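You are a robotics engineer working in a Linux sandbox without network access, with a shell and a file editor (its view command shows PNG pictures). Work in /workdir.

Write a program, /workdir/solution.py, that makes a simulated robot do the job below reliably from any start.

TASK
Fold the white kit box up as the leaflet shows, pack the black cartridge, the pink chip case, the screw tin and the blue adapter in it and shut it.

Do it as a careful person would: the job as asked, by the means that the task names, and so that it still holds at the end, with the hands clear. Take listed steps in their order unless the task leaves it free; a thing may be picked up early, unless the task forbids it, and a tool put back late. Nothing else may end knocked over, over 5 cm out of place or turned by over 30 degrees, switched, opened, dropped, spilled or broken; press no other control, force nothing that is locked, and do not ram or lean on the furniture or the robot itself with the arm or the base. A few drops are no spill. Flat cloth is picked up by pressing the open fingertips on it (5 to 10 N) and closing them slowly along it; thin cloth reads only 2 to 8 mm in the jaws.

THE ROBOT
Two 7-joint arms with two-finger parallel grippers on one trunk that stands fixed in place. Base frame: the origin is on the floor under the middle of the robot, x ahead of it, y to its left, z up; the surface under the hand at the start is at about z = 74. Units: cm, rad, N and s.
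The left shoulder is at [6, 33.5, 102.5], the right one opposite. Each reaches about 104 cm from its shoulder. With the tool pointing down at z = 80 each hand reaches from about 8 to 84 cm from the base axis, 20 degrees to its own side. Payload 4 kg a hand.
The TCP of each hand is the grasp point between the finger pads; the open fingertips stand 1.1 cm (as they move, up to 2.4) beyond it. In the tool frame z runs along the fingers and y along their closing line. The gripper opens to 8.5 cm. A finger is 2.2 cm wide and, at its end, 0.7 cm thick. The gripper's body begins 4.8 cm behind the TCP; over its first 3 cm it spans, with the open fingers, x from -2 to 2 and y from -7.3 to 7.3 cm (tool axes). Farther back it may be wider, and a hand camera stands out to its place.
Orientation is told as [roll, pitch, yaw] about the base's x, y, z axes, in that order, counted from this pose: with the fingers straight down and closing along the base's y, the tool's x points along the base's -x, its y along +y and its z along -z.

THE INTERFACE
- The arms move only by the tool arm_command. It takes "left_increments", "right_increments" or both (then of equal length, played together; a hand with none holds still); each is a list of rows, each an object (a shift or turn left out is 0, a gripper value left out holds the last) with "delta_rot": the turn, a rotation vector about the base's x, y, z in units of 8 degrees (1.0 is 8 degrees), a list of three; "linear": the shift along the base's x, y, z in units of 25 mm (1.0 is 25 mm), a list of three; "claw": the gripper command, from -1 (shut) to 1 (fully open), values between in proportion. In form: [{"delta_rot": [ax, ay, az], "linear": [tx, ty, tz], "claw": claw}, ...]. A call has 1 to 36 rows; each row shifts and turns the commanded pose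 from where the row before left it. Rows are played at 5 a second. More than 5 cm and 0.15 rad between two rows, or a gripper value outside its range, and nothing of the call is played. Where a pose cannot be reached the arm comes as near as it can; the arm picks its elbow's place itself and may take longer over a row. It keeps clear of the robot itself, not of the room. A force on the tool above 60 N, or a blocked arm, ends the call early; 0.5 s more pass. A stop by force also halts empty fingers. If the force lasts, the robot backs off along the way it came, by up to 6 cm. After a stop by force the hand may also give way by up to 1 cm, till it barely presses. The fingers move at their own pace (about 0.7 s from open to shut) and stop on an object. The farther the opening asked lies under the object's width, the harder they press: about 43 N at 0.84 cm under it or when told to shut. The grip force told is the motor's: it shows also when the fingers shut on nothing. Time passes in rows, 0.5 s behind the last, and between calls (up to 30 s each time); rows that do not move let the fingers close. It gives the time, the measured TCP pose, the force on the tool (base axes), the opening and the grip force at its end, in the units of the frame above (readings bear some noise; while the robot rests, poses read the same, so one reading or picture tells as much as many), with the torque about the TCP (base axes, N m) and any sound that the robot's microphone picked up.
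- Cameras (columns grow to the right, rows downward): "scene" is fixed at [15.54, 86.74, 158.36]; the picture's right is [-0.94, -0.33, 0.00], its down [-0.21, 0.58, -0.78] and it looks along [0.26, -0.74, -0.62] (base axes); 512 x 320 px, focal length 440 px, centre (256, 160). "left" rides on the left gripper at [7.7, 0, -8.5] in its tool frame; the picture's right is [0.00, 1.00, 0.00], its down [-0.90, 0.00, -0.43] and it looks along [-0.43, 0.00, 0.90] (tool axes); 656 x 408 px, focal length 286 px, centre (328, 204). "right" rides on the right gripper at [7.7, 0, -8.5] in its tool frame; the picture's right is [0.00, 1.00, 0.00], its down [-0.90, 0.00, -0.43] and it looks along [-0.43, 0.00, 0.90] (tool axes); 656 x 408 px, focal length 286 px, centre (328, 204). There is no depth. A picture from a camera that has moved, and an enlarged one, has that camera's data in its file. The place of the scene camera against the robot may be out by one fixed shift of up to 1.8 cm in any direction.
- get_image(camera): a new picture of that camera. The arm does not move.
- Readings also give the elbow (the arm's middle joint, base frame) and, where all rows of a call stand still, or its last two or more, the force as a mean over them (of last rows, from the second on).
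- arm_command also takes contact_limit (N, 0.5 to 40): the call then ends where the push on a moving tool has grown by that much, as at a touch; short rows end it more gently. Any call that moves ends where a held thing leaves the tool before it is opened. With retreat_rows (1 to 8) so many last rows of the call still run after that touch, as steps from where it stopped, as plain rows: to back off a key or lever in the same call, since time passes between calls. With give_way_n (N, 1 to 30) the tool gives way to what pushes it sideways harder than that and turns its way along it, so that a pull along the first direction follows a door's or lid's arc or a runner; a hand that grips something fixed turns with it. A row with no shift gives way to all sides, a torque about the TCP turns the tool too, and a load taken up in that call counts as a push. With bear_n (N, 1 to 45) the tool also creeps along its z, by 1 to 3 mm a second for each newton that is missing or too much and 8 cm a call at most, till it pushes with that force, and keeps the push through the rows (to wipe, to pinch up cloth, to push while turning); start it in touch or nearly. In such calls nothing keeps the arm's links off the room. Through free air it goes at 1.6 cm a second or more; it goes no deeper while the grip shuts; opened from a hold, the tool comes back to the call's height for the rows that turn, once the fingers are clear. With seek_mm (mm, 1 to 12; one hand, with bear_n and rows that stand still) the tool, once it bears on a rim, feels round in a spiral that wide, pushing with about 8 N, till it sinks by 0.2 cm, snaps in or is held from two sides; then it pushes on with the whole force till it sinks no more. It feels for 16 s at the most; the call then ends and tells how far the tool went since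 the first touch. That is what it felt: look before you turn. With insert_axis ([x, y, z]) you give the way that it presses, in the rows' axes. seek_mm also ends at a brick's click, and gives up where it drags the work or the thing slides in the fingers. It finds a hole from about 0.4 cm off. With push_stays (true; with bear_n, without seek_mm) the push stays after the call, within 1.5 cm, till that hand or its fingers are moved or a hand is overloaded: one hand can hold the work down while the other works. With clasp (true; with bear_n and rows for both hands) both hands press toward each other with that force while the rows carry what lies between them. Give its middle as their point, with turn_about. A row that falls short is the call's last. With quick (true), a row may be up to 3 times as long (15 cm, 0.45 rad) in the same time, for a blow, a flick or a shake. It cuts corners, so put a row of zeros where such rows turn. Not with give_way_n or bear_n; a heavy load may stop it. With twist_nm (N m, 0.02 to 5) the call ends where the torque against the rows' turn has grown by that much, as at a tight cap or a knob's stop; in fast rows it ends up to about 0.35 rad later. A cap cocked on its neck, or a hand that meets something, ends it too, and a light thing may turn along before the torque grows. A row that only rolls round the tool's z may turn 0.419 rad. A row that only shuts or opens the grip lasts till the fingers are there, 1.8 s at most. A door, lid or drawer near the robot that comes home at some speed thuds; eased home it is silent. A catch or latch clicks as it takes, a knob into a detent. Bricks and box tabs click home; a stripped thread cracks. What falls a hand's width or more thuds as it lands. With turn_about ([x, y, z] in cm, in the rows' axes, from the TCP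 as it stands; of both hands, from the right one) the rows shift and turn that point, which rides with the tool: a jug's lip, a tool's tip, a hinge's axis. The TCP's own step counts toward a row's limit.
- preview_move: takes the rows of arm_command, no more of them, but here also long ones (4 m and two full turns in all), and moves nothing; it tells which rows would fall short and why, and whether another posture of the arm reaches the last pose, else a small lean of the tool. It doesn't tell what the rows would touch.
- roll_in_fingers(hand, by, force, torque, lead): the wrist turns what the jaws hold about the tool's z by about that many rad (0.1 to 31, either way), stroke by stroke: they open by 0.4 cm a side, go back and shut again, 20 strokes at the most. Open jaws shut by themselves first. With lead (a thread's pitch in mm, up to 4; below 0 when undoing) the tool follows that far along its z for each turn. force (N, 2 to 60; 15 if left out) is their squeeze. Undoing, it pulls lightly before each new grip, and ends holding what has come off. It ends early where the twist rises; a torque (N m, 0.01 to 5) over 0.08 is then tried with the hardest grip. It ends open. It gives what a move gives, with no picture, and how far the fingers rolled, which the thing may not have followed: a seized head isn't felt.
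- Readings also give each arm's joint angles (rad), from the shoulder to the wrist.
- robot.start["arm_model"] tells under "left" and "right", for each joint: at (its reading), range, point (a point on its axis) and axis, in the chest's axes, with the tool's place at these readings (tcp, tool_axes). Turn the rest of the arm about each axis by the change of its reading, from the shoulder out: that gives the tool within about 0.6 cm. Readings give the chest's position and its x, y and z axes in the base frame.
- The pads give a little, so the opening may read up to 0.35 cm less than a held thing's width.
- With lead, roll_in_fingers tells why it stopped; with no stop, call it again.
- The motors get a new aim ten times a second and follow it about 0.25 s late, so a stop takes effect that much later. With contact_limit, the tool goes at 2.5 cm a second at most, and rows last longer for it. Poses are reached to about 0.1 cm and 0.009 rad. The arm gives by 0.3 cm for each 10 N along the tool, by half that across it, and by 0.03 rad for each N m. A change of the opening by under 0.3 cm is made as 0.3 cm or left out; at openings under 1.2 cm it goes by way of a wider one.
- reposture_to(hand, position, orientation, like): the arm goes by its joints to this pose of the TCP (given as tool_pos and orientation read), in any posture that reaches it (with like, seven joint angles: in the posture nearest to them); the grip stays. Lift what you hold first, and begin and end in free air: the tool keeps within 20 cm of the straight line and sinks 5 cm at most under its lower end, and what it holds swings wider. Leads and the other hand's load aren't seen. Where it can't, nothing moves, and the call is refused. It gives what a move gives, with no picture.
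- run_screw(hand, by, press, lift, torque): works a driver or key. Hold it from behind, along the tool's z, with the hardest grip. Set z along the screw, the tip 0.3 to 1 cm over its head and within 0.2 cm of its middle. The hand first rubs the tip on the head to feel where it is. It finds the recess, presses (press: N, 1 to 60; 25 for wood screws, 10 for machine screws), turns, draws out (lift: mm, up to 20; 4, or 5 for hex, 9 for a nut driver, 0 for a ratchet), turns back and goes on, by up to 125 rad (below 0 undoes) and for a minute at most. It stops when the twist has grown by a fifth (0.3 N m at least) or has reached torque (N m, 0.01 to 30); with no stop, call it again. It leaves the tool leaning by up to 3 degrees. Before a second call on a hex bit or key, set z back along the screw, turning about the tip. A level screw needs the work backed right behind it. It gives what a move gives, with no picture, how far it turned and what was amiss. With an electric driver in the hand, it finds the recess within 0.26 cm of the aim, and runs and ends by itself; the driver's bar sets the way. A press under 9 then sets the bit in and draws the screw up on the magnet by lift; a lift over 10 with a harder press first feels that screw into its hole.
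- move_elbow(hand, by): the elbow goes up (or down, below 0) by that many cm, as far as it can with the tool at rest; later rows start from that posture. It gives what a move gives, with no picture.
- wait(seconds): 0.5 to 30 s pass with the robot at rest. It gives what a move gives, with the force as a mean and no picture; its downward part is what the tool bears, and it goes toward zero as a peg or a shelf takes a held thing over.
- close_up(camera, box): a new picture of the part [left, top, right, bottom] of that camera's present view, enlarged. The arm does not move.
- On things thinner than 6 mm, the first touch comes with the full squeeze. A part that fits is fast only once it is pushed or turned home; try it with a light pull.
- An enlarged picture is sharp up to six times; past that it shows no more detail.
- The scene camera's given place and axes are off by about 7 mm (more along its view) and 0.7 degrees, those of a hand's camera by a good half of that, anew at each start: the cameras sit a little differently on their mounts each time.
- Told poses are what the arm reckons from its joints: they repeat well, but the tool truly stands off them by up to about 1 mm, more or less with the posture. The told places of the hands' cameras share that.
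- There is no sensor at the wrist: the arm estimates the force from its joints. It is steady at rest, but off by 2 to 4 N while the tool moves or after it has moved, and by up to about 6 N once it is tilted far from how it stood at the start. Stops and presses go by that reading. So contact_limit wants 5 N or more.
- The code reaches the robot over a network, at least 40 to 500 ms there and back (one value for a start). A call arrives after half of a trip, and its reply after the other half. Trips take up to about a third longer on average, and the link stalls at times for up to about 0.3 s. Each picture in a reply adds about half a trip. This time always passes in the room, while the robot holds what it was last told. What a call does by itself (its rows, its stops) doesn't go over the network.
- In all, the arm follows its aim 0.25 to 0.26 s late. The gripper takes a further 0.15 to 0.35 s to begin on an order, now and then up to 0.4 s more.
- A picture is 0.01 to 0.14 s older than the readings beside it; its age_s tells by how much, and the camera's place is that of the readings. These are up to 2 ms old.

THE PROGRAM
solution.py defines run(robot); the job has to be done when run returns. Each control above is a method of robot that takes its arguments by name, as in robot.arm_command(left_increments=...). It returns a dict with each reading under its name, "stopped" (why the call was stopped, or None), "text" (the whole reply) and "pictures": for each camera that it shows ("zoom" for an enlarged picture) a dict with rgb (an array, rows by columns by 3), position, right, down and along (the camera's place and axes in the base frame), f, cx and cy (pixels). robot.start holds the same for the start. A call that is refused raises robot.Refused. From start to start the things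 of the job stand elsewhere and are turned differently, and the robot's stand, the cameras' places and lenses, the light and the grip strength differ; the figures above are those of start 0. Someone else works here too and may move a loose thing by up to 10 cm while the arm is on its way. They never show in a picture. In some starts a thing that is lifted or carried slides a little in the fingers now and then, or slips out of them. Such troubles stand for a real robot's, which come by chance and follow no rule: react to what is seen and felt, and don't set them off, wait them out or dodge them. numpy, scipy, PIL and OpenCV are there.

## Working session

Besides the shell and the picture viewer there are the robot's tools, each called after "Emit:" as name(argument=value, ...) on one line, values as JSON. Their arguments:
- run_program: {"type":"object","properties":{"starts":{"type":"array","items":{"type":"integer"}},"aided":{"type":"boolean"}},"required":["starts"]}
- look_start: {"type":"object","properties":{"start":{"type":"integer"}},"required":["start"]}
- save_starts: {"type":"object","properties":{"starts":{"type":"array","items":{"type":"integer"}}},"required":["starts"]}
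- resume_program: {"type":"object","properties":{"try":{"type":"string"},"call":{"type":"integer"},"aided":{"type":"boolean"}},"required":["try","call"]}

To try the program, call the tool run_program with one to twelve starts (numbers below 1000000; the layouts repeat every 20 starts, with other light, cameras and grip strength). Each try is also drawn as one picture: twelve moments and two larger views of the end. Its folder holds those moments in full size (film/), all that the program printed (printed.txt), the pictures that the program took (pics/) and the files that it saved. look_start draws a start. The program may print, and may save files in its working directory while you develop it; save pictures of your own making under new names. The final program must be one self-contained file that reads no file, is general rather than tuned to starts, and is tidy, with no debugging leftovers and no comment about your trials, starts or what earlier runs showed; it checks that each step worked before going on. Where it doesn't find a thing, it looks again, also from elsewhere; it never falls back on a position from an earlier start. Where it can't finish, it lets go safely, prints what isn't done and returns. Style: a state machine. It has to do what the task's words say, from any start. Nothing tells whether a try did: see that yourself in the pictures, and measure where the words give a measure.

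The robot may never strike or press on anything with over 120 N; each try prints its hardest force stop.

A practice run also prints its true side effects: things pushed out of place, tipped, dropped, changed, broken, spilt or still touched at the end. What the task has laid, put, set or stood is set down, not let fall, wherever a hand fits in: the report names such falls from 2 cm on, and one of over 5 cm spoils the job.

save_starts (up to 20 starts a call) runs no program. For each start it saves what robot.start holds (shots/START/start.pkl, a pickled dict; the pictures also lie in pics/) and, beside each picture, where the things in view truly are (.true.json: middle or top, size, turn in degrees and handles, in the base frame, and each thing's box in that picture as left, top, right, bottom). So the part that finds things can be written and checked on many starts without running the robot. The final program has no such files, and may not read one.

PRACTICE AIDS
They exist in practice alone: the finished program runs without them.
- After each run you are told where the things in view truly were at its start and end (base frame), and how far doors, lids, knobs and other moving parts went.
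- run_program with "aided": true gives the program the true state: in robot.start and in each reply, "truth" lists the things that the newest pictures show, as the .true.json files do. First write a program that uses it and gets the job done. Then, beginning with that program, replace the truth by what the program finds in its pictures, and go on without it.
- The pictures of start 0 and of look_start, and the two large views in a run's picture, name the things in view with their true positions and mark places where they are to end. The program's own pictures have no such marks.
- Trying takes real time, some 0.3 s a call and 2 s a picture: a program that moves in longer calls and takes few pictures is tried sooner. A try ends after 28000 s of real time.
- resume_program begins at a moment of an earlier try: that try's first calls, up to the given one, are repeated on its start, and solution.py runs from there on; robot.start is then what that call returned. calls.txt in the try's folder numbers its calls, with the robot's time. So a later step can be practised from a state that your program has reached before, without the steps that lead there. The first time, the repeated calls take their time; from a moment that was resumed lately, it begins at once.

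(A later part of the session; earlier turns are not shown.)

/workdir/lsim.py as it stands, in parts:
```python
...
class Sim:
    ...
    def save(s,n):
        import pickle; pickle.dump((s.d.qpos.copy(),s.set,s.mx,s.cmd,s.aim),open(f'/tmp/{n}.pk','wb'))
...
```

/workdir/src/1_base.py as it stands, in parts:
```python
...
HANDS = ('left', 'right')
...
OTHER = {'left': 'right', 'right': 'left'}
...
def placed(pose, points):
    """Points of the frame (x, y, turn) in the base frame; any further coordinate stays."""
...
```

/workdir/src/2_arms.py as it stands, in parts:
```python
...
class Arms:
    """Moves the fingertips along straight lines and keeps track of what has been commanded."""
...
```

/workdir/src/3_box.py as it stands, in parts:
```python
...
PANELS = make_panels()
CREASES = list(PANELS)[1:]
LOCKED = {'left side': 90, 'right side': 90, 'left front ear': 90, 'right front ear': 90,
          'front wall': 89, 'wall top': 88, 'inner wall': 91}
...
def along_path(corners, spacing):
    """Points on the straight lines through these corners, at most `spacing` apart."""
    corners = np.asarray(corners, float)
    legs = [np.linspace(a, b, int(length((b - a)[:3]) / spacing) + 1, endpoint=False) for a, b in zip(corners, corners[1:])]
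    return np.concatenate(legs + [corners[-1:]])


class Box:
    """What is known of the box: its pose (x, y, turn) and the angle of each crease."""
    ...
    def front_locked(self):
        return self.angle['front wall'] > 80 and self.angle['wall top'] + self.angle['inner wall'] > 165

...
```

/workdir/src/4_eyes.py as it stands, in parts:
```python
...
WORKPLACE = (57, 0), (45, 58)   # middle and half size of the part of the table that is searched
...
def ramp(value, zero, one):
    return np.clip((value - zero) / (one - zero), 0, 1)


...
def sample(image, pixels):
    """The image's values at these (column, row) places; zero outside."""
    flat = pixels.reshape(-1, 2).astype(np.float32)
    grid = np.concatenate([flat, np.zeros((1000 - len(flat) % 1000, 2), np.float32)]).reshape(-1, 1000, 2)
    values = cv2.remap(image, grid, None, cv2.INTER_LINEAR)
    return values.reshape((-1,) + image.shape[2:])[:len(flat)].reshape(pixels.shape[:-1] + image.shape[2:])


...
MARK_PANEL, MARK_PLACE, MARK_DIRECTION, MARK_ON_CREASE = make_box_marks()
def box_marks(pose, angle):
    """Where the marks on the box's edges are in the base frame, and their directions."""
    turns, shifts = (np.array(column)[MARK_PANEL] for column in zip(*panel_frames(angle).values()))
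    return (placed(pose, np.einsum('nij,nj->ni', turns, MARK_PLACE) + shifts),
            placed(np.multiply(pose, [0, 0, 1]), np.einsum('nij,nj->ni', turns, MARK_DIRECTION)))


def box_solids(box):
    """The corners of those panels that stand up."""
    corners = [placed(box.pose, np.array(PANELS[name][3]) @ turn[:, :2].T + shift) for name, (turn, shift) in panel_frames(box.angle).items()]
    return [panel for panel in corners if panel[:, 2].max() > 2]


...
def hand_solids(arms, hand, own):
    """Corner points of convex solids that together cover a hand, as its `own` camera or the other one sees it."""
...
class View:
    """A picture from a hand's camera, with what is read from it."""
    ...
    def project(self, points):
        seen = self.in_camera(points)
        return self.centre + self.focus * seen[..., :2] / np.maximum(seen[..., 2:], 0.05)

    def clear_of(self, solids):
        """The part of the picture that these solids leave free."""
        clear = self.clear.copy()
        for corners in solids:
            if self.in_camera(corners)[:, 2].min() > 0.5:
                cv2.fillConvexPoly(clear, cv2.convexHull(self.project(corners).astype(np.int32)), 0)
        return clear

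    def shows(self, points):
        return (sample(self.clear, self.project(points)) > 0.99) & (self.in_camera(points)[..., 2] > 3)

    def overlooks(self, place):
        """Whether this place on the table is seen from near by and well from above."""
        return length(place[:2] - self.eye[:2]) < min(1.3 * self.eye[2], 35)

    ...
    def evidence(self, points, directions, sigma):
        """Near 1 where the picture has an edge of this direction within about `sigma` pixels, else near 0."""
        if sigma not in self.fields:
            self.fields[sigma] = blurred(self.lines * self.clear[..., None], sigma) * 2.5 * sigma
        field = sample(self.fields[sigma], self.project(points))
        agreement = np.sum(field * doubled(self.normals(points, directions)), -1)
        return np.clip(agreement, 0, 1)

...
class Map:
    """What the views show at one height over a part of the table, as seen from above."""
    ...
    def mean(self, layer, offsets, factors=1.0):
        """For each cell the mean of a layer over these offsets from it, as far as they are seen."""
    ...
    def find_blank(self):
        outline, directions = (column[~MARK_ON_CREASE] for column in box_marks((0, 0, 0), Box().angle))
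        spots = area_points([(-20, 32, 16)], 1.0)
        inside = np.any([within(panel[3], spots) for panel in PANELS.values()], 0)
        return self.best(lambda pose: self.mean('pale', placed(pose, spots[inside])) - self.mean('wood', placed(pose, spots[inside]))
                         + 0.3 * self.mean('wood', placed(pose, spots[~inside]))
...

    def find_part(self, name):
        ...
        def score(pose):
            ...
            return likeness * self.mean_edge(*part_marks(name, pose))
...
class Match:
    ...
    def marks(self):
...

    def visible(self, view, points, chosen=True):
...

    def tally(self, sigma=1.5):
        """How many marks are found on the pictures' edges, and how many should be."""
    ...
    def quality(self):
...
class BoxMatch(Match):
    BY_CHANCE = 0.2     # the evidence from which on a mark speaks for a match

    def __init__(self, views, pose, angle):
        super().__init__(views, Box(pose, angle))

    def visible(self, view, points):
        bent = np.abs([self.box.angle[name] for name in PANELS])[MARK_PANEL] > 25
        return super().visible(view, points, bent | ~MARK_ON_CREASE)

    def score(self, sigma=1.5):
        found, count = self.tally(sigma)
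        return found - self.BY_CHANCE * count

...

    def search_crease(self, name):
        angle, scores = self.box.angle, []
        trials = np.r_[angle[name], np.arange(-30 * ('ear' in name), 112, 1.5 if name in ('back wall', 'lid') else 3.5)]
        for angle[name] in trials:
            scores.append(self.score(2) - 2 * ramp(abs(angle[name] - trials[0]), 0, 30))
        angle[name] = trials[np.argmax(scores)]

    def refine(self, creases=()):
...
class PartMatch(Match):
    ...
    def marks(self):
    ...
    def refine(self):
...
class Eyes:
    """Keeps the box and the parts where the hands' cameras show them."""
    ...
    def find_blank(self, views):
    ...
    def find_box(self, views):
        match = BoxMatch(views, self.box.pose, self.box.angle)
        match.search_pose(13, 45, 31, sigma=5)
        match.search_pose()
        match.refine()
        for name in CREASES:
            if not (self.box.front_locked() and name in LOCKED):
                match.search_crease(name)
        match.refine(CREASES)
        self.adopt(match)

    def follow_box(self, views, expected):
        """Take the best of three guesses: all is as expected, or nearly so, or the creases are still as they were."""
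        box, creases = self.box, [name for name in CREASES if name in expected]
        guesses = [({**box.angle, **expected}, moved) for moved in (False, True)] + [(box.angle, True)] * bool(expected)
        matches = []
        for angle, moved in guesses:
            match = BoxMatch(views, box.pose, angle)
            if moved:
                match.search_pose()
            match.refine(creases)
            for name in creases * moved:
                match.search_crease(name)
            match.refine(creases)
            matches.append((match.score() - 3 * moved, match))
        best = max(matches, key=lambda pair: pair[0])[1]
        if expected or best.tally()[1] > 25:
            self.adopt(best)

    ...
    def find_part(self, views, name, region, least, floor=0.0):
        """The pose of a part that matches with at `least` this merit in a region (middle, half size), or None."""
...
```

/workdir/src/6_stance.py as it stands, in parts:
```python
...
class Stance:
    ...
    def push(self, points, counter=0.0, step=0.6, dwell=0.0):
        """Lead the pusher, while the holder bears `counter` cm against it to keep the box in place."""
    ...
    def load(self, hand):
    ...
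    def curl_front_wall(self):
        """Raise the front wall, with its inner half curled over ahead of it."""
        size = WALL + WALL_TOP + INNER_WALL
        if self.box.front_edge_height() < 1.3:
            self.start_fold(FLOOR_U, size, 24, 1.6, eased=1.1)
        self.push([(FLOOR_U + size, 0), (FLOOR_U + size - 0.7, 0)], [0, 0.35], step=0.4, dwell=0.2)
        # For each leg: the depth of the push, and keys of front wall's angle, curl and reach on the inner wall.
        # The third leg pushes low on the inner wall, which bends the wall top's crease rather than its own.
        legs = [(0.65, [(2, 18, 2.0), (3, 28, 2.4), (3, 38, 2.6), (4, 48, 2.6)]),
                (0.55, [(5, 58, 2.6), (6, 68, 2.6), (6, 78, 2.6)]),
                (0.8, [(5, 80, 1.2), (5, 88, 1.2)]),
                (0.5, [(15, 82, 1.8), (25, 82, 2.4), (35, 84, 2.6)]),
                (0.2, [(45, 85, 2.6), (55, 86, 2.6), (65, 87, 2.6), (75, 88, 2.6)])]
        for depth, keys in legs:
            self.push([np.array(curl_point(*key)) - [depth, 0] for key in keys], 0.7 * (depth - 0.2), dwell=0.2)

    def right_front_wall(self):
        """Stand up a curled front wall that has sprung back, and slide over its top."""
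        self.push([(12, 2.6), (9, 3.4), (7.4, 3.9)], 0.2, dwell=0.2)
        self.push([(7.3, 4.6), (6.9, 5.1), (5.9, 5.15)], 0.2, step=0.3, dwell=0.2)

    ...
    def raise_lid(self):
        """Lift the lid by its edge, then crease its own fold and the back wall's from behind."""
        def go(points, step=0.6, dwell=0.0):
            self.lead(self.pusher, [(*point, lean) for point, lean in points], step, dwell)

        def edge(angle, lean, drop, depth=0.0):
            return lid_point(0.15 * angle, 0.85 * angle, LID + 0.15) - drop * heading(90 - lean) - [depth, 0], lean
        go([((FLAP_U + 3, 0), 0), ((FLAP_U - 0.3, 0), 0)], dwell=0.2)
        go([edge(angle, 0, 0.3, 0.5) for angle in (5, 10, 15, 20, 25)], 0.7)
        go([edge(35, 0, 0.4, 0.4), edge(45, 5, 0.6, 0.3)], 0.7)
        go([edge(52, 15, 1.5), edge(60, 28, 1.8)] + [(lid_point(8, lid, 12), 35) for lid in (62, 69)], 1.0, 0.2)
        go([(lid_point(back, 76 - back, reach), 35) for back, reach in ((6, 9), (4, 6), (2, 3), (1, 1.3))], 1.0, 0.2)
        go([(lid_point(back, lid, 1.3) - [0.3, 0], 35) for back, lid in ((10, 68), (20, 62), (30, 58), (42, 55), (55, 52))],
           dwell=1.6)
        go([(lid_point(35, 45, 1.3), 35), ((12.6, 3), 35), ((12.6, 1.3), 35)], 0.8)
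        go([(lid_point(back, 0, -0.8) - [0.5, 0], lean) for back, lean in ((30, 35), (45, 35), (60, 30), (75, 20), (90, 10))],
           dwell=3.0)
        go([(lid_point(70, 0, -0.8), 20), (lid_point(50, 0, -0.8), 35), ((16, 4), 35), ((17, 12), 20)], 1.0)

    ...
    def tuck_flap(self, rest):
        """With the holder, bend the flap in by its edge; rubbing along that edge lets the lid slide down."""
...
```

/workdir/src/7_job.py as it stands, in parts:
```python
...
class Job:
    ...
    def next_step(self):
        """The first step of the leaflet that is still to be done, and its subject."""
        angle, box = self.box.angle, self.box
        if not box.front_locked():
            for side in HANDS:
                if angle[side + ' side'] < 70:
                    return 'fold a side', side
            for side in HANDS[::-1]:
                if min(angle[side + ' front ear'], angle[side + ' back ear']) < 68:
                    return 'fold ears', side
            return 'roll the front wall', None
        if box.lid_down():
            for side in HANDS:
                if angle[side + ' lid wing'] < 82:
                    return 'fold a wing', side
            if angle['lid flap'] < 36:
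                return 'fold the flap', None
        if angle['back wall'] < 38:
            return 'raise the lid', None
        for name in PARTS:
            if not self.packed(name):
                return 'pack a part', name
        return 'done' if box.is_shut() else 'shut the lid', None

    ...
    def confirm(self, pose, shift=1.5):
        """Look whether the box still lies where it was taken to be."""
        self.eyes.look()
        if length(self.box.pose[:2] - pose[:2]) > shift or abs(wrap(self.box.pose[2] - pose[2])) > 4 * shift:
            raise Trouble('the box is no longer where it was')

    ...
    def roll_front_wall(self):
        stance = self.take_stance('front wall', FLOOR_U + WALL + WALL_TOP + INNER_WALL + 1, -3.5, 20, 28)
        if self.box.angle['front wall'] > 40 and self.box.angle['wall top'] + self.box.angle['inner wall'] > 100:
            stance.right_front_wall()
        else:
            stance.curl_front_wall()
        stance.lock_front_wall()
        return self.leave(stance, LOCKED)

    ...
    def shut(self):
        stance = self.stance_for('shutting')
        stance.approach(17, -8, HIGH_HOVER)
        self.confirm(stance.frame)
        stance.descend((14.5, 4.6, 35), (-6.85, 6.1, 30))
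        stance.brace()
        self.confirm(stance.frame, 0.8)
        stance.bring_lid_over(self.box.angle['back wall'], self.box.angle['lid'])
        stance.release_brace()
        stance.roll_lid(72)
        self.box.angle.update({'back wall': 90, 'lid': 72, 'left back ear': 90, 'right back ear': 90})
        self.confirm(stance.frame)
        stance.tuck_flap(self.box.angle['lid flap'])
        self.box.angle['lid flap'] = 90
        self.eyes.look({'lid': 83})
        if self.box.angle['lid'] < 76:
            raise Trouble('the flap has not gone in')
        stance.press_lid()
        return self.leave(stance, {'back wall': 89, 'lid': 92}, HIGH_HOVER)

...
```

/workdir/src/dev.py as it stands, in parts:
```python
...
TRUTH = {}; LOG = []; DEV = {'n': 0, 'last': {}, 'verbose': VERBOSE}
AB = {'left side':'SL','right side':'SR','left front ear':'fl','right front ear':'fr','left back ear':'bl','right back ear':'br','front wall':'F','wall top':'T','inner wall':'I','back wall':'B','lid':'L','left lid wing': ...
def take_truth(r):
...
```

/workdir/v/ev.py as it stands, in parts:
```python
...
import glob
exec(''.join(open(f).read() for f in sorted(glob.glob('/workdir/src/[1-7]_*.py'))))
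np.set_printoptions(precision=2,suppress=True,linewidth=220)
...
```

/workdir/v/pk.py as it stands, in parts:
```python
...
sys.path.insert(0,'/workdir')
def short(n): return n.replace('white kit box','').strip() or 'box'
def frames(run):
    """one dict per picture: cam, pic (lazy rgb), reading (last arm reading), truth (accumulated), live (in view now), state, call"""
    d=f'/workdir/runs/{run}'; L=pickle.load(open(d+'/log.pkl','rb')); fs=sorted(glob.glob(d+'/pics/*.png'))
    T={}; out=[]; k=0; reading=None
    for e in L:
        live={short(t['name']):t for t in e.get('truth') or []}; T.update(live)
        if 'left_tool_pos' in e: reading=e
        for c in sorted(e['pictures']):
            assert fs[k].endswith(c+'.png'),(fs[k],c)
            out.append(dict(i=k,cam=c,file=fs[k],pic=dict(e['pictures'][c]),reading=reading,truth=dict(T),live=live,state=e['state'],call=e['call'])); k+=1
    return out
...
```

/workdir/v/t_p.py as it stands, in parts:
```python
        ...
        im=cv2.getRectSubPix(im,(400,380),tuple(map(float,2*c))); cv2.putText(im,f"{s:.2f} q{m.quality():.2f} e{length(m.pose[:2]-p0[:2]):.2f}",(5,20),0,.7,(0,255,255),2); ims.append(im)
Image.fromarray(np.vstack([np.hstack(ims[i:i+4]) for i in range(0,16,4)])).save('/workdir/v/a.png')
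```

```bash
cd /workdir; sed -i "s/for c in sorted(e\['pictures'\]):/for c in sorted(e.get('pictures',{})):/" v/pk.py
cat > v/h.py <<'E'
"""harness: replay logged looks/surveys with the current src"""
import sys,glob,pickle,time,numpy as np
from PIL import Image
exec(''.join(open(f).read() for f in sorted(glob.glob('/workdir/src/[1-7]_*.py'))))
AB = {'left side':'SL','right side':'SR','left front ear':'fl','right front ear':'fr','left back ear':'bl','right back ear':'br','front wall':'F','wall top':'T','inner wall':'I','back wall':'B','lid':'L','left lid wing':'wl','right lid wing':'wr','lid flap':'fp'}
def short(n): return n.replace('white kit box','').strip() or 'box'
def entries(run):
    """each look/survey: entry, list of (hand, picture, reading, file), truth"""
    d=f'/workdir/runs/{run}'; L=pickle.load(open(d+'/log.pkl','rb')); fs=sorted(glob.glob(d+'/pics/*.png'))
    n=sum(len(e.get('pictures',{})) for e in L if e['what']!='start'); fs=fs[len(fs)-n:]
    T={}; out=[]; k=0; reading=None; cur=None; state=None
    for e in L:
        T.update({short(t['name']):t for t in e.get('truth') or []})
        if e['what'].startswith('eyes.'):
            cur=dict(e,shots=[],want=2 if e['what']=='eyes.look' else 8,state=state); out.append(cur); continue
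        if 'left_tool_pos' in e: reading=e
        state=e['state']
        if e['what']=='start': continue
        for c in sorted(e['pictures']):
            assert fs[k].endswith(c+'.png'),(fs[k],c)
            if cur and len(cur['shots'])<cur['want']:
                cur['shots'].append((c,e['pictures'][c],reading,fs[k])); cur['truth']=dict(T); cur['state']=state
            k+=1
    return [e for e in out if len(e['shots'])==e['want']]
def eyes_of(e):
    arms=Arms.__new__(Arms); box=Box(None if e['pose'] is None else e['pose'].copy(),e['angle']); eyes=Eyes(None,arms,box)
    eyes.parts.update({n:p.copy() for n,p in e['parts'].items()}); eyes.wood.update(e['wood'])
    for h in HANDS: eyes.mounts[h][:]=e['mounts'][h]
    V=[]
    for c,p,r,f in e['shots']:
        arms.reading=r; v=View(c,dict(p,rgb=np.array(Image.open(f).convert('RGB'))),eyes.mounts[c],eyes.wood[c]); v.file=f
        v.clear=v.clear_of(hand_solids(arms,c,True)+hand_solids(arms,OTHER[c],False)); V.append(v)
    return eyes,V
def true_angles(e): return {k:e['truth'][k]['now'] for k in AB if k in e['truth']}
def true_pose(e): t=e['truth']['inside'] if 'inside' in e['truth'] else e['truth']['box']; return np.r_[t['centre'][:2],t['yaw']+90]
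def diff(e,angle,lim=6):
    t=true_angles(e); return ' '.join(f'{AB[k]}{angle[k]:.0f}/{t[k]:.0f}' for k in t if abs(angle[k]-t[k])>lim)
def draw(ms,cols=2,scale=1):
    ims=[]
    for m in ms:
        P,D=m.marks()
        for v in m.views:
            im=np.array(Image.open(v.file).convert('RGB')); s=m.visible(v,P); ev=v.evidence(P[s],D[s],1.5)
            for q,w in zip(v.project(P[s]),ev): cv2.circle(im,tuple(np.round(q*8).astype(int)),10,(0,255,0) if w>.3 else (255,0,255),-1,cv2.LINE_AA,3)
            ims.append(cv2.resize(im,None,fx=scale,fy=scale,interpolation=cv2.INTER_AREA))
    while len(ims)%cols: ims.append(ims[0]*0)
    Image.fromarray(np.vstack([np.hstack(ims[i:i+cols]) for i in range(0,len(ims),cols)])).save('/workdir/v/a.png')
E
cat > /tmp/t.py <<'E'
exec(open('/workdir/v/h.py').read())
e=entries('059_start26')[-1]; eyes,V=eyes_of(e)
eyes.follow_box(V,LOCKED); m=BoxMatch(V,eyes.box.pose,eyes.box.angle); print(diff(e,eyes.box.angle),m.score(),m.tally())
t=BoxMatch(V,eyes.box.pose,true_angles(e)); t.refine(['front wall','wall top','inner wall']); print(diff(e,t.box.angle),t.score(),t.tally())
draw([m,t])
E
python3 /tmp/t.py
```

```text
T98/42 I91/10 114.75674983434871 (np.float64(176.22799692509804), np.float64(307.3562354537466))
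 132.14078087970213 (np.float64(194.23165782012478), np.float64(310.45438470211326))
```

View /workdir/v/a.png

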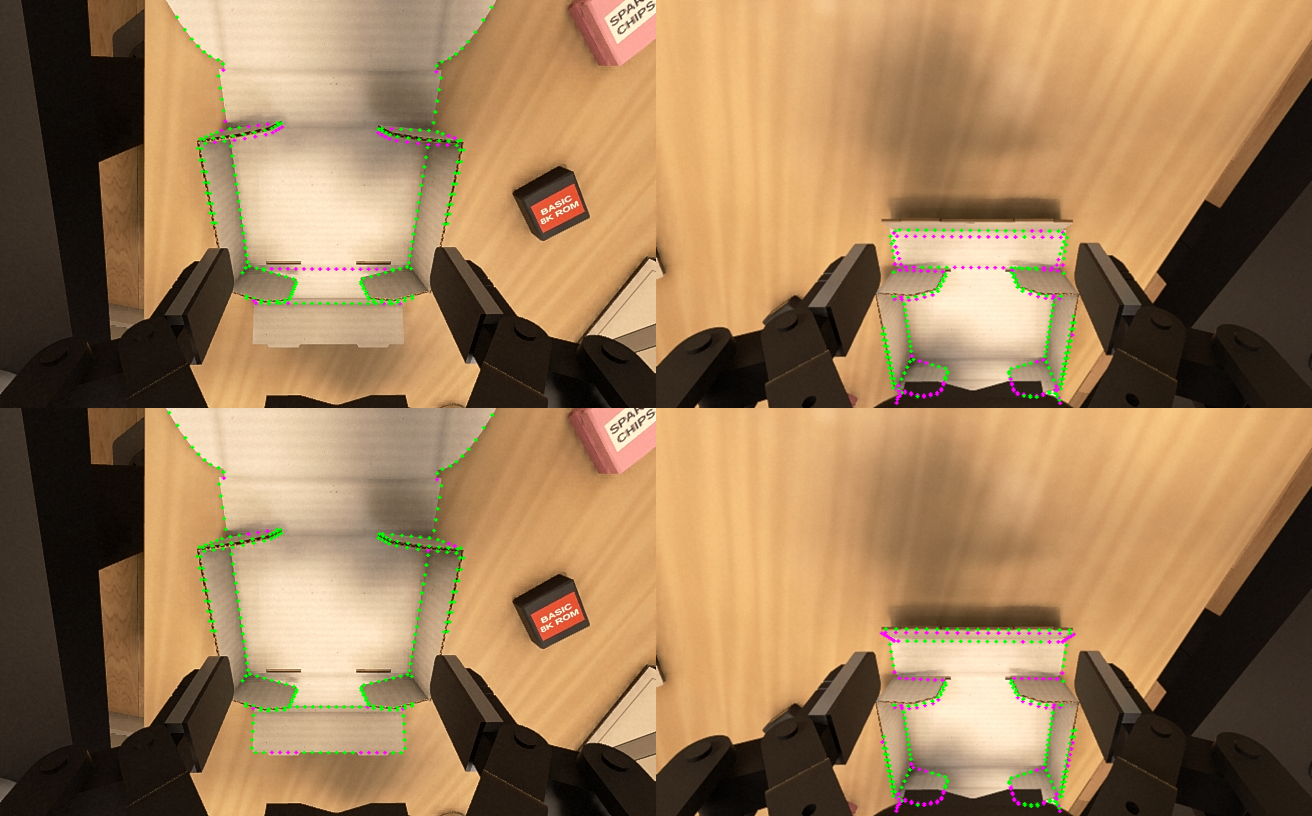

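```bash
cd /workdir; python3 - <<'E'
p='src/6_stance.py'; s=open(p).read()
a=s.index("        # For each leg: the depth"); b=s.index("        for depth, keys in legs:")
s=s[:a]+'''        # For each leg: the depth of the push, and keys of front wall's angle, curl and reach on the inner wall.
        # Too deep a push would break the inner wall's crease in place of the wall top's.
        legs = [(0.7, [(1, 19, 2.0), (2, 29, 2.4), (2, 39, 2.6), (2, 49, 2.6)]),
                (0.65, [(3, 60, 2.6), (5, 70, 2.6), (8, 78, 2.6)]),
                (0.5, [(15, 80, 2.5), (25, 82, 2.5), (35, 84, 2.5)]),
                (0.2, [(45, 85, 2.6), (55, 86, 2.6), (65, 87, 2.6), (75, 88, 2.6)])]
'''+s[b:]
s=s.replace("self.push([(7.3, 4.6), (6.9, 5.1), (5.9, 5.15)], 0.2, step=0.3, dwell=0.2)","self.push([(7.3, 4.5), (6.9, 4.85), (5.9, 4.9)], 0.2, step=0.3, dwell=0.2)")
open(p,'w').write(s)

p='src/4_eyes.py'; s=open(p).read()
s=s.replace('''    def search_crease(self, name):
        angle, scores = self.box.angle, []
        trials = np.r_[angle[name], np.arange(-30 * ('ear' in name), 112, 1.5 if name in ('back wall', 'lid') else 3.5)]
        for angle[name] in trials:
            scores.append(self.score(2) - 2 * ramp(abs(angle[name] - trials[0]), 0, 30))
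        angle[name] = trials[np.argmax(scores)]
''','''    def search_chain(self, chain):
        """Search creases that hang on one another together: first roughly, by the marks on their own panels."""
        own = np.isin(MARK_PANEL, [list(PANELS).index(name) for name in chain])
        angles = [{**self.box.angle, **dict(zip(chain, trial))} for trial in self.CHAINS[chain]]
        points, directions = np.moveaxis([np.array(box_marks(self.box.pose, angle))[:, own] for angle in angles], 1, 0)
        rough = sum(np.sum((view.evidence(points, directions, 3) - self.BY_CHANCE) * view.shows(points), 1) for view in self.views)
        matches = [self] + [BoxMatch(self.views, self.box.pose, angles[index]) for index in np.argsort(-rough)[:40]]
        self.box = max(matches, key=lambda match: match.score(2) + 2 * (match is self)).box

    def search_creases(self, names):
        for chain in self.CHAINS:
            if set(chain) <= set(names):
                self.search_chain(chain)
        for name in names:
            angle, scores = self.box.angle, []
            trials = np.r_[angle[name], np.arange(-30 * ('ear' in name), 112, 1.5 if name in ('back wall', 'lid') else 3.5)]
            for angle[name] in trials:
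                scores.append(self.score(2) - 2 * ramp(abs(angle[name] - trials[0]), 0, 30))
            angle[name] = trials[np.argmax(scores)]
''')
s=s.replace('''    BY_CHANCE = 0.2     # the evidence from which on a mark speaks for a match
''','''    BY_CHANCE = 0.2     # the evidence from which on a mark speaks for a match
    CHAINS = {('front wall', 'wall top', 'inner wall'): [(front, min(0.7 * curl, 88), max(0.3 * curl, curl - 88))
                                                         for front, curl in product(range(0, 91, 3), range(0, 181, 4))],
              ('back wall', 'lid'): list(product(range(0, 91, 3), range(0, 95, 2)))}
''')
s=s.replace('''        for name in CREASES:
            if not (self.box.front_locked() and name in LOCKED):
                match.search_crease(name)
''','''        match.search_creases([name for name in CREASES if not (self.box.front_locked() and name in LOCKED)])
''')
s=s.replace('''            for name in creases * moved:
                match.search_crease(name)
''','''            match.search_creases(creases * moved)
''')
s=s.replace('''        """Take the best of three guesses: all is as expected, or nearly so, or the creases are still as they were."""''','''        """Take the best of three guesses: all is as expected, or nearly so, or the creases are nearly as they were."""''')
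open(p,'w').write(s)
E
cat > v/t_re.py <<'E'
exec(open('/workdir/v/h.py').read())
for run in sys.argv[1:]:
    run=run.split('/')[-1]; o=''
    for e in entries(run):
        ex=e['args'][0] if e['args'] else None
        if e['what']=='eyes.look' and not (ex and ('back wall' in ex or 'front wall' in ex)) or e['pose'] is None: continue
        eyes,V=eyes_of(e); t=time.time()
        try: eyes.find_box(V) if e['what']=='eyes.survey' else eyes.follow_box(V,ex)
        except Trouble as x: o+=' !!'
        o+=f" | {e['what'][5]}{e['call']} {time.time()-t:.0f}s {diff(e,eyes.box.angle)}"
    print(run,o,flush=True)
E
(python3 v/t_re.py 059_start26 053_start26 055_start26 053_start33 053_start39 > /tmp/o1 2>&1 & python3 v/t_re.py 052_start20 052_start22 053_start28 053_start35 053_start36 053_start37 053_start38 >/tmp/o2 2>&1; wait); cat /tmp/o1 /tmp/o2
```

```text
059_start26  | l45 12s T35/42
053_start26  | l130 13s F16/44 T79/32 I34/73 | l170 12s F21/29 T70/30 I30/69 | l210 12s T73/32 I31/71 | l250 12s T10/30 I90/69
055_start26  | l44 11s F39/45 T66/32 I42/73
053_start33  | s109 44s T36/48 I16/1 | l165 10s  | l258 9s bl82/90 br82/90 | l401 7s 
053_start39  | s127 33s T88/80 I91/99 | l194 11s  | l288 9s bl82/90 br82/90 | s344 22s  | l433 7s 
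052_start20  | s20 31s  | l141 10s  | l250 9s bl81/90 br82/90 | l374 7s 
052_start22  | l131 10s  | l238 9s bl82/90 br83/90 | l362 7s 
053_start28  | l140 10s  | l238 9s bl82/90 br81/90 | l364 7s 
053_start35  | l121 10s  | l213 8s bl82/90 br81/90 | s228 20s fp77/50 | s267 27s  | l396 7s 
053_start36  | l121 10s  | s198 23s fp0/8 | l249 8s  | l376 7s 
053_start37  | l130 9s  | l222 8s bl78/90 br81/90 | l346 7s 
053_start38  | l136 9s  | l242 8s bl81/90 br82/90 | l366 6s 
```

```bash
cd /workdir; cat > /tmp/t.py <<'E'
exec(open('/workdir/v/h.py').read())
e=[e for e in entries('053_start26') if e['call']==130][0]; eyes,V=eyes_of(e)
eyes.follow_box(V,LOCKED); m=BoxMatch(V,eyes.box.pose,eyes.box.angle); print(diff(e,eyes.box.angle),m.score(),m.tally())
t=BoxMatch(V,eyes.box.pose,true_angles(e)); t.refine(['front wall','wall top','inner wall']); print(diff(e,t.box.angle),t.score(),t.tally(),true_angles(e))
draw([m,t],scale=.8)
E
python3 /tmp/t.py
```

```text
F16/44 T79/32 I34/73 121.22495914109894 (np.float64(183.26835473715238), np.float64(310.2169779802672))
 135.03136083042347 (np.float64(194.03274111804754), np.float64(295.0069014381203)) {'left side': 82.0, 'right side': 81.5, 'left front ear': 80.7, 'right front ear': 83.5, 'left back ear': 79.7, 'right back ear': 83.2, 'front wall': 43.9, 'wall top': 32.1, 'inner wall': 72.7, 'back wall': 0.1, 'lid': -0.3, 'left lid wing': -0.0, 'right lid wing': 0.0, 'lid flap': -0.0}
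```

View /workdir/v/a.png

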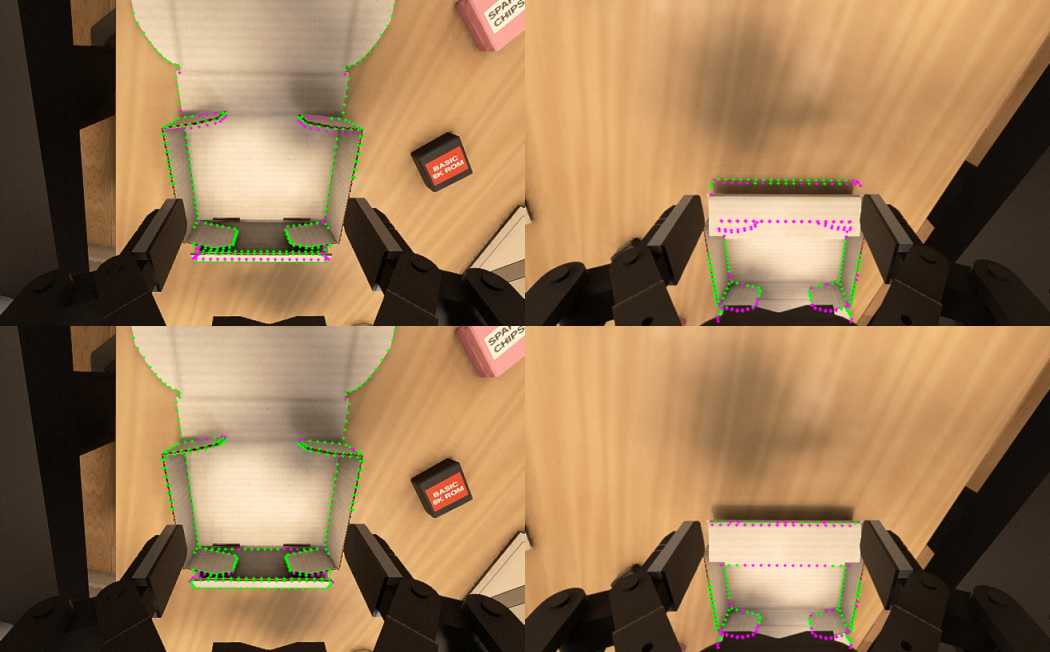

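```bash
cd /workdir; python3 - <<'E'
p='src/4_eyes.py'; s=open(p).read()
a=s.index("    CHAINS = {"); b=s.index("              ('back wall', 'lid'): list")
s=s[:a]+'''    CURLS = along_path([(0, 0), (44, 8), (44, 76), (88, 91)], 4)    # wall top and inner wall, as they spring back
    CHAINS = {('front wall', 'wall top', 'inner wall'): [(front, *curl) for front, curl in product(range(0, 91, 3), CURLS)],
'''+s[b:]
open(p,'w').write(s)
p='src/7_job.py'; s=open(p).read()
s=s.replace("if self.box.angle['front wall'] > 40 and self.box.angle['wall top'] + self.box.angle['inner wall'] > 100:","if self.box.angle['wall top'] + self.box.angle['inner wall'] > 80:")
s=s.replace("stance.tuck_flap(self.box.angle['lid flap'])","stance.tuck_flap(min(self.box.angle['lid flap'], 54))")
open(p,'w').write(s)
E
(python3 v/t_re.py 059_start26 053_start26 055_start26 > /tmp/o1 2>&1 & python3 v/t_re.py 053_start33 053_start39 >/tmp/o2 2>&1; wait); cat /tmp/o1 /tmp/o2; grep -n "^==\|!!\|~" runs/053_start35/log.txt | sed -n '/pack a part pink/,/pack a part screw/p' | cut -c1-200 | head -40
```

```text
059_start26  | l45 12s 
053_start26  | l130 11s T45/32 I65/73 | l170 12s T44/30 I56/69 | l210 11s T42/32 I63/71 | l250 11s T10/30 I90/69
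055_start26  | l44 11s T45/32 I65/73
053_start33  | s109 43s  | l165 10s  | l258 8s bl82/90 br82/90 | l401 7s 
053_start39  | s127 30s T88/80 I91/99 | l194 10s  | l288 9s bl82/90 br82/90 | s344 22s  | l433 7s 
232:== pack a part pink chip case #267 t=580
233:== survey pink chip case #267 t=580
240:   ~survey #281 21.3s q0.77 box(46.9 -12.8 59.7) bl=84/85 wr=94/92 fp=46/50 pink(40.3 21.2 45) sight bl,pi,sc,bl,
241:== pack a part pink chip case #281 t=607
244:   ~look #285 0.4s q0.77 box(47.0 -12.7 59.8) sight pi,sc,bl,
246:   ~look #288 0.3s q0.78 box(47.0 -12.7 59.8) sight pi,sc,bl,
251:   ~look #295 0.4s q0.61 box(47.0 -12.7 59.8) sight bl,sc,bl,
252:   ~slid [-2  0] 0.97 0.97
254:   ~look #299 0.4s q0.67 box(47.0 -12.9 59.9) sight bl,sc,bl,
259:   ~look #305 0.6s q0.71 box(47.0 -12.8 59.9) pink(52.0 -11.4 60) sight bl,pi,sc,bl,
260:== pack a part screw tin #305 t=661
```

```bash
cd /workdir; sed -n 196,241p runs/053_start35/log.txt | cut -c1-190; cat runs/053_start35/printed.txt | tail; python3 - <<'E'
exec(open('/workdir/v/h.py').read())
for e in entries('053_start35'):
    if e['what']=='eyes.survey' and e['call']>200: print(e['call'],[s[3].split('/')[-1] for s in e['shots']])
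E
```

```text
   ~look #220 0.3s q0.70 box(47.0 -12.8 59.6) sight bl,
#221 L[34.7 9.2 2.50|-0 1 -0|w6.8 0N] 
   ~look #223 0.3s q0.70 box(47.0 -12.8 59.6) sight bl,
#224 L[34.6 9.3 0.30|-0 2 -0|w6.8 0N] 
#225 L[34.6 9.3 0.41|-1 2 -1|w4.63 32N] 
#227 L[27.4 14.6 3.02|0 1 -1|w3.6 0N]  black(51.5 19.8 0.9 y-180)   ! ['stopped in row 7 (left hand): the held thing left the tool; the commanded pose is now the measured one']
!!  a move was stopped (stopped in row 7 (left hand): the held thing left the tool; the commanded pose is now the measured one)
== survey black cartridge #227 t=496
#228 L[27.4 14.6 3.50|-1 1 -1|w3.6 0N] 
#229 L[27.5 14.5 24.05|-0 0 -1|w3.6 0N|j7 130] R[-29.7 -12.4 24.22|-1 -1 -0|w8.53 0N|j7 -88] 
#230 L[33.0 31.2 23.97|-1 2 -0|j7 142] R[-22.8 -0.8 24.16|-1 -0 0|j7 164]  SR=89
#231 L[33.2 32.2 23.99|-2 0 -1|j7 142] R[-22.3 -0.1 24.19|-1 -1 -0|j7 142] 
#234 L[41.8 9.4 23.94|-1 1 -0|j7 149] R[-6.5 -18.9 23.97|-1 -1 -0|j7 149]  br=85
#237 L[40.9 22.7 24.04|-0 2 0|j7 -92] R[-17.7 -11.6 23.97|-0 0 -0|j7 -91] 
#238 L[40.9 22.7 24.03|-0 2 0|j7 -91] R[-17.7 -11.6 23.96|-0 0 -1|j7 -91] 
#241 L[43.2 14.8 24.04|-1 0 -1|j7 -13] R[-11.9 -17.5 24.02|-0 -1 1|j7 -12] 
   ~survey #243 17.4s q0.80 box(46.9 -12.8 59.8) br=85/85 wr=91/92 fp=77/50 black(51.5 20.0 -1) sight bl,sc,bl,
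== pack a part black cartridge #243 t=528
#244 L[30.7 12.3 21.90|-2 1 -1|w6.76 0N|j7 130] R[-25.0 -20.5 23.97|-1 -0 1|j7 4] 
#245 L[30.7 12.3 6.91|-1 2 1|w6.76 0N] 
   ~look #247 0.4s q0.75 box(47.0 -12.7 59.8) sight bl,sc,bl,
#248 L[30.3 12.3 2.60|-1 1 1|w6.76 0N] 
   ~look #250 0.4s q0.74 box(47.0 -12.7 59.7) sight bl,sc,bl,
#251 L[30.3 12.3 0.35|-1 1 -1|w6.76 0N] 
#252 L[30.3 12.3 0.57|-0 1 0|w4.61 32N] 
#254 L[-2.6 14.3 1.54|-0 1 -1|w4.61 32N]  black(33.2 -7.7 1.9 y-180) pink(40.2 21.2 1.0 y-134)
#255 L[-2.7 14.3 1.53|-0 2 -1|w4.61 32N]  black(33.3 -7.9 1.9 y-120)
   ~look #257 0.4s q0.60 box(47.0 -12.7 59.8) sight sc,bl,
   ~slid [ 0 -1] 0.97 0.97
#259 L[-2.4 2.7 5.52|-1 2 -1|w4.61 32N]  black(43.3 -13.5 5.8 y-120)
   ~look #261 0.4s q0.58 box(47.0 -12.9 59.8) sight sc,bl,
#262 L[-2.3 2.9 0.84|-1 2 4|w4.61 33N]  black(43.3 -13.5 1.2 y-120)
#263 L[-2.2 2.9 0.50|-1 2 0|w5.47 0N] 
#264 L[-2.3 2.9 3.41|-0 1 -0|w5.47 0N] 
#265 L[-2.2 3.0 21.97|0 1 -1|w5.47 0N|j7 50] 
   ~look #267 0.6s q0.67 box(47.1 -12.8 59.7) black(43.3 -13.6 59) sight bl,sc,bl,
== pack a part pink chip case #267 t=580
== survey pink chip case #267 t=580
#268 L[-2.3 2.9 23.82|-0 2 -0|w5.47 0N|j7 51] 
#269 L[17.6 22.9 23.84|-1 2 -0|j7 114] R[-6.5 8.9 24.05|-0 -1 1|j7 120] 
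#272 L[26.3 0.2 23.88|-1 2 -0|j7 136] R[9.0 -9.8 23.96|-2 -1 -0|j7 138] 
#275 L[30.7 16.5 23.93|-1 0 0|j7 -108] R[-7.3 -5.6 23.98|-2 -1 -1|j7 -105] 
#276 L[25.4 13.5 23.88|0 2 -1|j7 -116] R[-2.2 -2.5 23.96|-1 -1 0|j7 -114] 
#279 L[27.7 5.9 23.96|-1 1 -0|j7 -37] R[3.6 -8.5 23.93|-0 -0 1|j7 -34] 
   ~survey #281 21.3s q0.77 box(46.9 -12.8 59.7) bl=84/85 wr=94/92 fp=46/50 pink(40.3 21.2 45) sight bl,pi,sc,bl,
== pack a part pink chip case #281 t=607
pack a part: a move was stopped (stopped in row 7 (left hand): the held thing left the tool; the commanded pose is now the measured one)
The pink chip case is not in sight.
The box is folded, packed and shut.
calls 398 clock 809.1
228 ['272_left.png', '273_right.png', '275_left.png', '276_right.png', '279_left.png', '280_right.png', '282_left.png', '283_right.png']
267 ['312_left.png', '313_right.png', '315_left.png', '316_right.png', '319_left.png', '320_right.png', '322_left.png', '323_right.png']
```

```bash
cd /workdir; cat > /tmp/t.py <<'E'
exec(open('/workdir/v/h.py').read())
e=[e for e in entries('053_start35') if e['call']==228][0]; eyes,V=eyes_of(e)
print(e['parts'], e['truth']['pink chip case']['centre'])
eyes.find_box(V)
name='pink chip case'; last=eyes.parts[name]
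match = PartMatch(V, eyes.box, name, last, 0)
print([(v.overlooks(last), round(match.visible(v, match.marks()[0]).mean(),2)) for v in V])
print(Map(V,*WORKPLACE,.2,2.0,box_solids(eyes.box)).find_part(name))
draw([match],cols=4,scale=.5)
E
python3 /tmp/t.py
```

```text
{'screw tin': array([ 4.10400377e+01, -2.51135707e+01,  1.20565640e-04]), 'blue adapter': array([ 57.27001824, -20.850824  ,  73.29669679])} [45.4, 21.3, 75.0]Traceback (most recent call last):
  File "/tmp/t.py", line 5, in <module>
    name='pink chip case'; last=eyes.parts[name]
                                ~~~~~~~~~~^^^^^^
KeyError: 'pink chip case'
```

View /workdir/v/a.png

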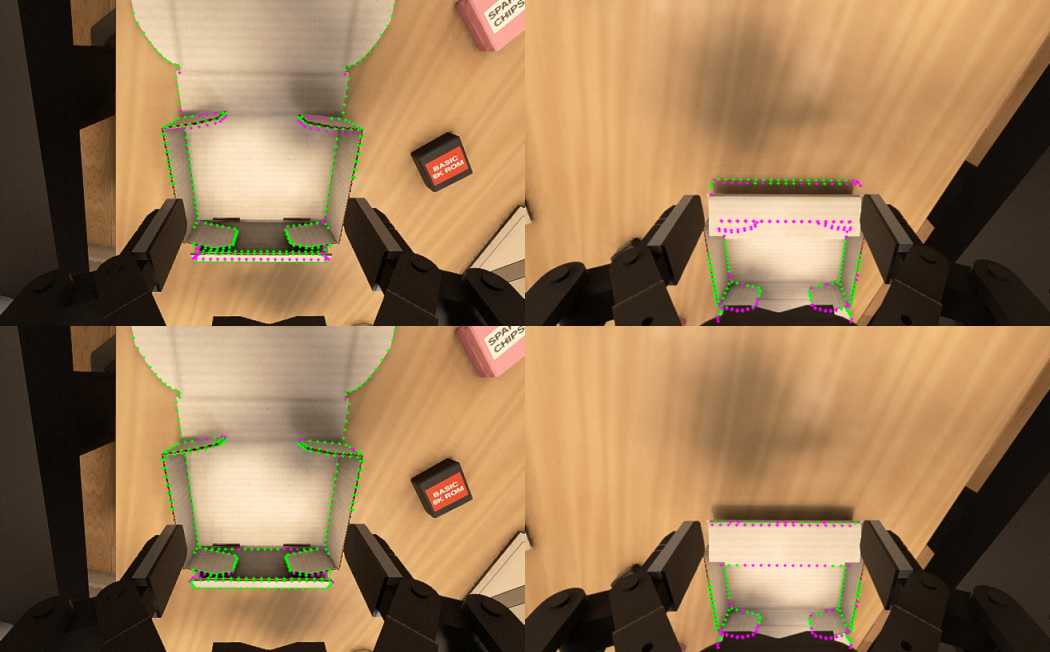

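```bash
cd /workdir; grep -n "pink\|~survey" runs/053_start35/log.txt | cut -c1-260 | head -8; cat > /tmp/t.py <<'E'
exec(open('/workdir/v/h.py').read())
E=[e for e in entries('053_start35') if e['what']=='eyes.survey']
ms=[]
for e in E[:2]:
    eyes,V=eyes_of(e)
    eyes.find_box(V) if e['pose'] is not None else eyes.find_blank(V)
    name='pink chip case'; t=e['truth'][name]; last=np.r_[t['centre'][:2],t['yaw']+90]
    match = PartMatch(V, eyes.box, name, last, 0)
    print(last,[(v.overlooks(last), round(match.visible(v, match.marks()[0]).mean(),2)) for v in V])
    for pose,s in Map(V,*WORKPLACE,.2,2.0,box_solids(eyes.box)).find_part(name):
        m=PartMatch(V, eyes.box, name, pose, 0); m.refine(); print(np.round(pose,1),round(s,2),round(m.quality(),2))
    match.views=V[::2]; ms.append(match)
draw(ms,cols=4,scale=.5)
E
python3 /tmp/t.py
```

```text
2:#1 L[36.0 20.0 24.00|-2 1 -1|j7 153] R[35.9 -20.0 24.01|-0 -1 0|j7 140]  box(41.4 -2.5 0.1 y25) black(56.7 21.7 0.9 y177) pink(45.4 21.3 1.0 y-92) screw(41.1 -25.1 1.0 y-54) blue(57.4 -20.8 0.8 y72)
7:   ~survey #13 8.4s q0.86 box(41.4 -2.4 24.5) black(56.7 21.7 -3) screw(41.1 -25.1 -0) blue(57.4 -20.8 72) sight bl,sc,bl,
212:   ~survey #243 17.4s q0.80 box(46.9 -12.8 59.8) br=85/85 wr=91/92 fp=77/50 black(51.5 20.0 -1) sight bl,sc,bl,
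221:#254 L[-2.6 14.3 1.54|-0 1 -1|w4.61 32N]  black(33.2 -7.7 1.9 y-180) pink(40.2 21.2 1.0 y-134)
232:== pack a part pink chip case #267 t=580
233:== survey pink chip case #267 t=580
240:   ~survey #281 21.3s q0.77 box(46.9 -12.8 59.7) bl=84/85 wr=94/92 fp=46/50 pink(40.3 21.2 45) sight bl,pi,sc,bl,
241:== pack a part pink chip case #281 t=607
[ 45.4  21.3 268. ] [(np.True_, np.float64(0.61)), (np.False_, np.float64(0.56)), (np.True_, np.float64(0.6)), (np.False_, np.float64(0.0)), (np.True_, np.float64(1.0)), (np.False_, np.float64(0.0)), (np.True_, np.float64(0.0)), (np.False_, np.float64(0.57))]
[56.8 21.8  0. ] 0.09 0.47
[45.  21.2 90. ] 0.08 0.63
[64.  51.2 90. ] 0.01 0.35
[ 45.4  21.3 268. ] [(np.True_, np.float64(1.0)), (np.False_, np.float64(0.0)), (np.True_, np.float64(0.61)), (np.False_, np.float64(0.0)), (np.True_, np.float64(0.23)), (np.False_, np.float64(0.0)), (np.True_, np.float64(1.0)), (np.False_, np.float64(0.0))]
[45.8 21.8 90. ] 0.15 0.58
[51.4 20.   0. ] 0.13 0.45
[12.2 34.  30. ] 0.06 0.12
```

View /workdir/v/a.png

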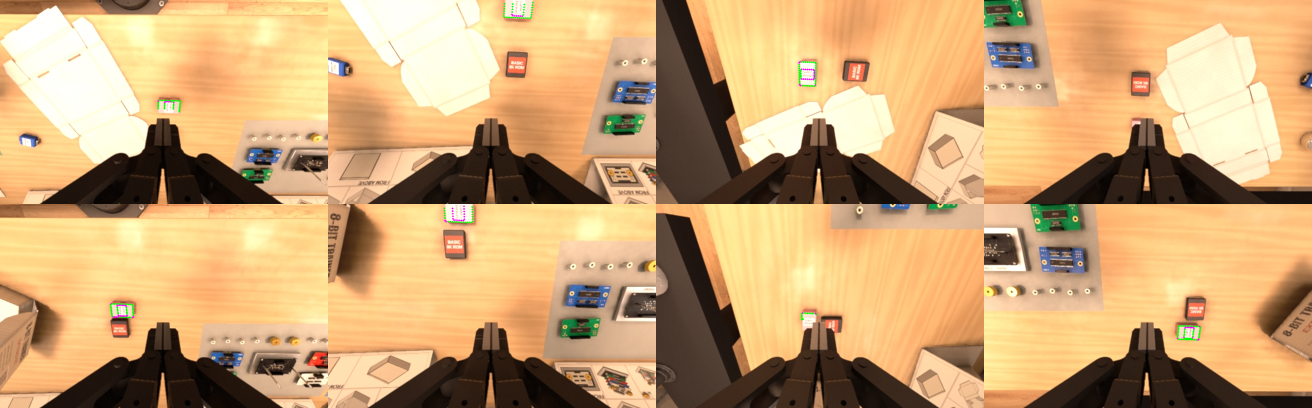

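```bash
cd /workdir; cat > /tmp/t.py <<'E'
exec(open('/workdir/v/h.py').read())
E=[e for e in entries('053_start35') if e['what']=='eyes.survey']
ims=[]
for e,idx in zip(E,[(0,4),(0,6),(0,6)]):
    eyes,V=eyes_of(e)
    eyes.find_box(V) if e['pose'] is not None else eyes.find_blank(V)
    name='pink chip case'; t=e['truth'][name]; last=np.r_[t['centre'][:2],t['yaw']+90]
    for k in idx:
        v=V[k]; c=v.project(np.r_[last[:2],2]); im=np.array(Image.open(v.file).convert('RGB'))
        cr=lambda a: cv2.resize(cv2.getRectSubPix(a,(72,72),tuple(c)),None,fx=3,fy=3,interpolation=cv2.INTER_NEAREST)
        col=[cr(im),cr((np.dstack([v.colours['pink'],v.colours['pale'],v.colours['wood']])*255).astype(np.uint8))]
        ims.append(np.vstack(col))
        q=v.project(placed(last,np.array([(2.0,0,2),(-2,0,2),(2,1,2)]))); print(eyes.wood['left'].round(2) if hasattr(eyes.wood['left'],'round') else '',sample(im,q).tolist(),(sample(v.tint,q)-eyes.wood['left']).round(2).tolist())
Image.fromarray(np.hstack(ims)).save('v/a.png')
E
python3 /tmp/t.py
```

```text
[ 0.26 -0.42] [[254, 227, 208], [255, 215, 197], [254, 227, 206]] [[-0.15000000596046448, 0.33000001311302185], [-0.09000000357627869, 0.33000001311302185], [-0.14000000059604645, 0.3199999928474426]]
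[ 0.26 -0.42] [[254, 255, 232], [255, 255, 243], [254, 252, 230]] [[-0.25999999046325684, 0.33000001311302185], [-0.25999999046325684, 0.3700000047683716], [-0.25, 0.3199999928474426]]
[ 0.26 -0.42] [[253, 223, 203], [255, 218, 201], [255, 223, 203]] [[-0.12999999523162842, 0.33000001311302185], [-0.10999999940395355, 0.33000001311302185], [-0.12999999523162842, 0.33000001311302185]]
[ 0.26 -0.42] [[255, 219, 199], [254, 220, 201], [255, 220, 200]] [[-0.10999999940395355, 0.33000001311302185], [-0.11999999731779099, 0.33000001311302185], [-0.10999999940395355, 0.33000001311302185]]
[ 0.26 -0.42] [[254, 157, 143], [255, 153, 139], [255, 161, 147]] [[0.20000000298023224, 0.33000001311302185], [0.23999999463558197, 0.33000001311302185], [0.18000000715255737, 0.33000001311302185]]
[ 0.26 -0.42] [[166, 112, 101], [255, 207, 189], [92, 54, 44]] [[0.10999999940395355, 0.30000001192092896], [-0.05000000074505806, 0.33000001311302185], [0.1899999976158142, 0.23999999463558197]]
```

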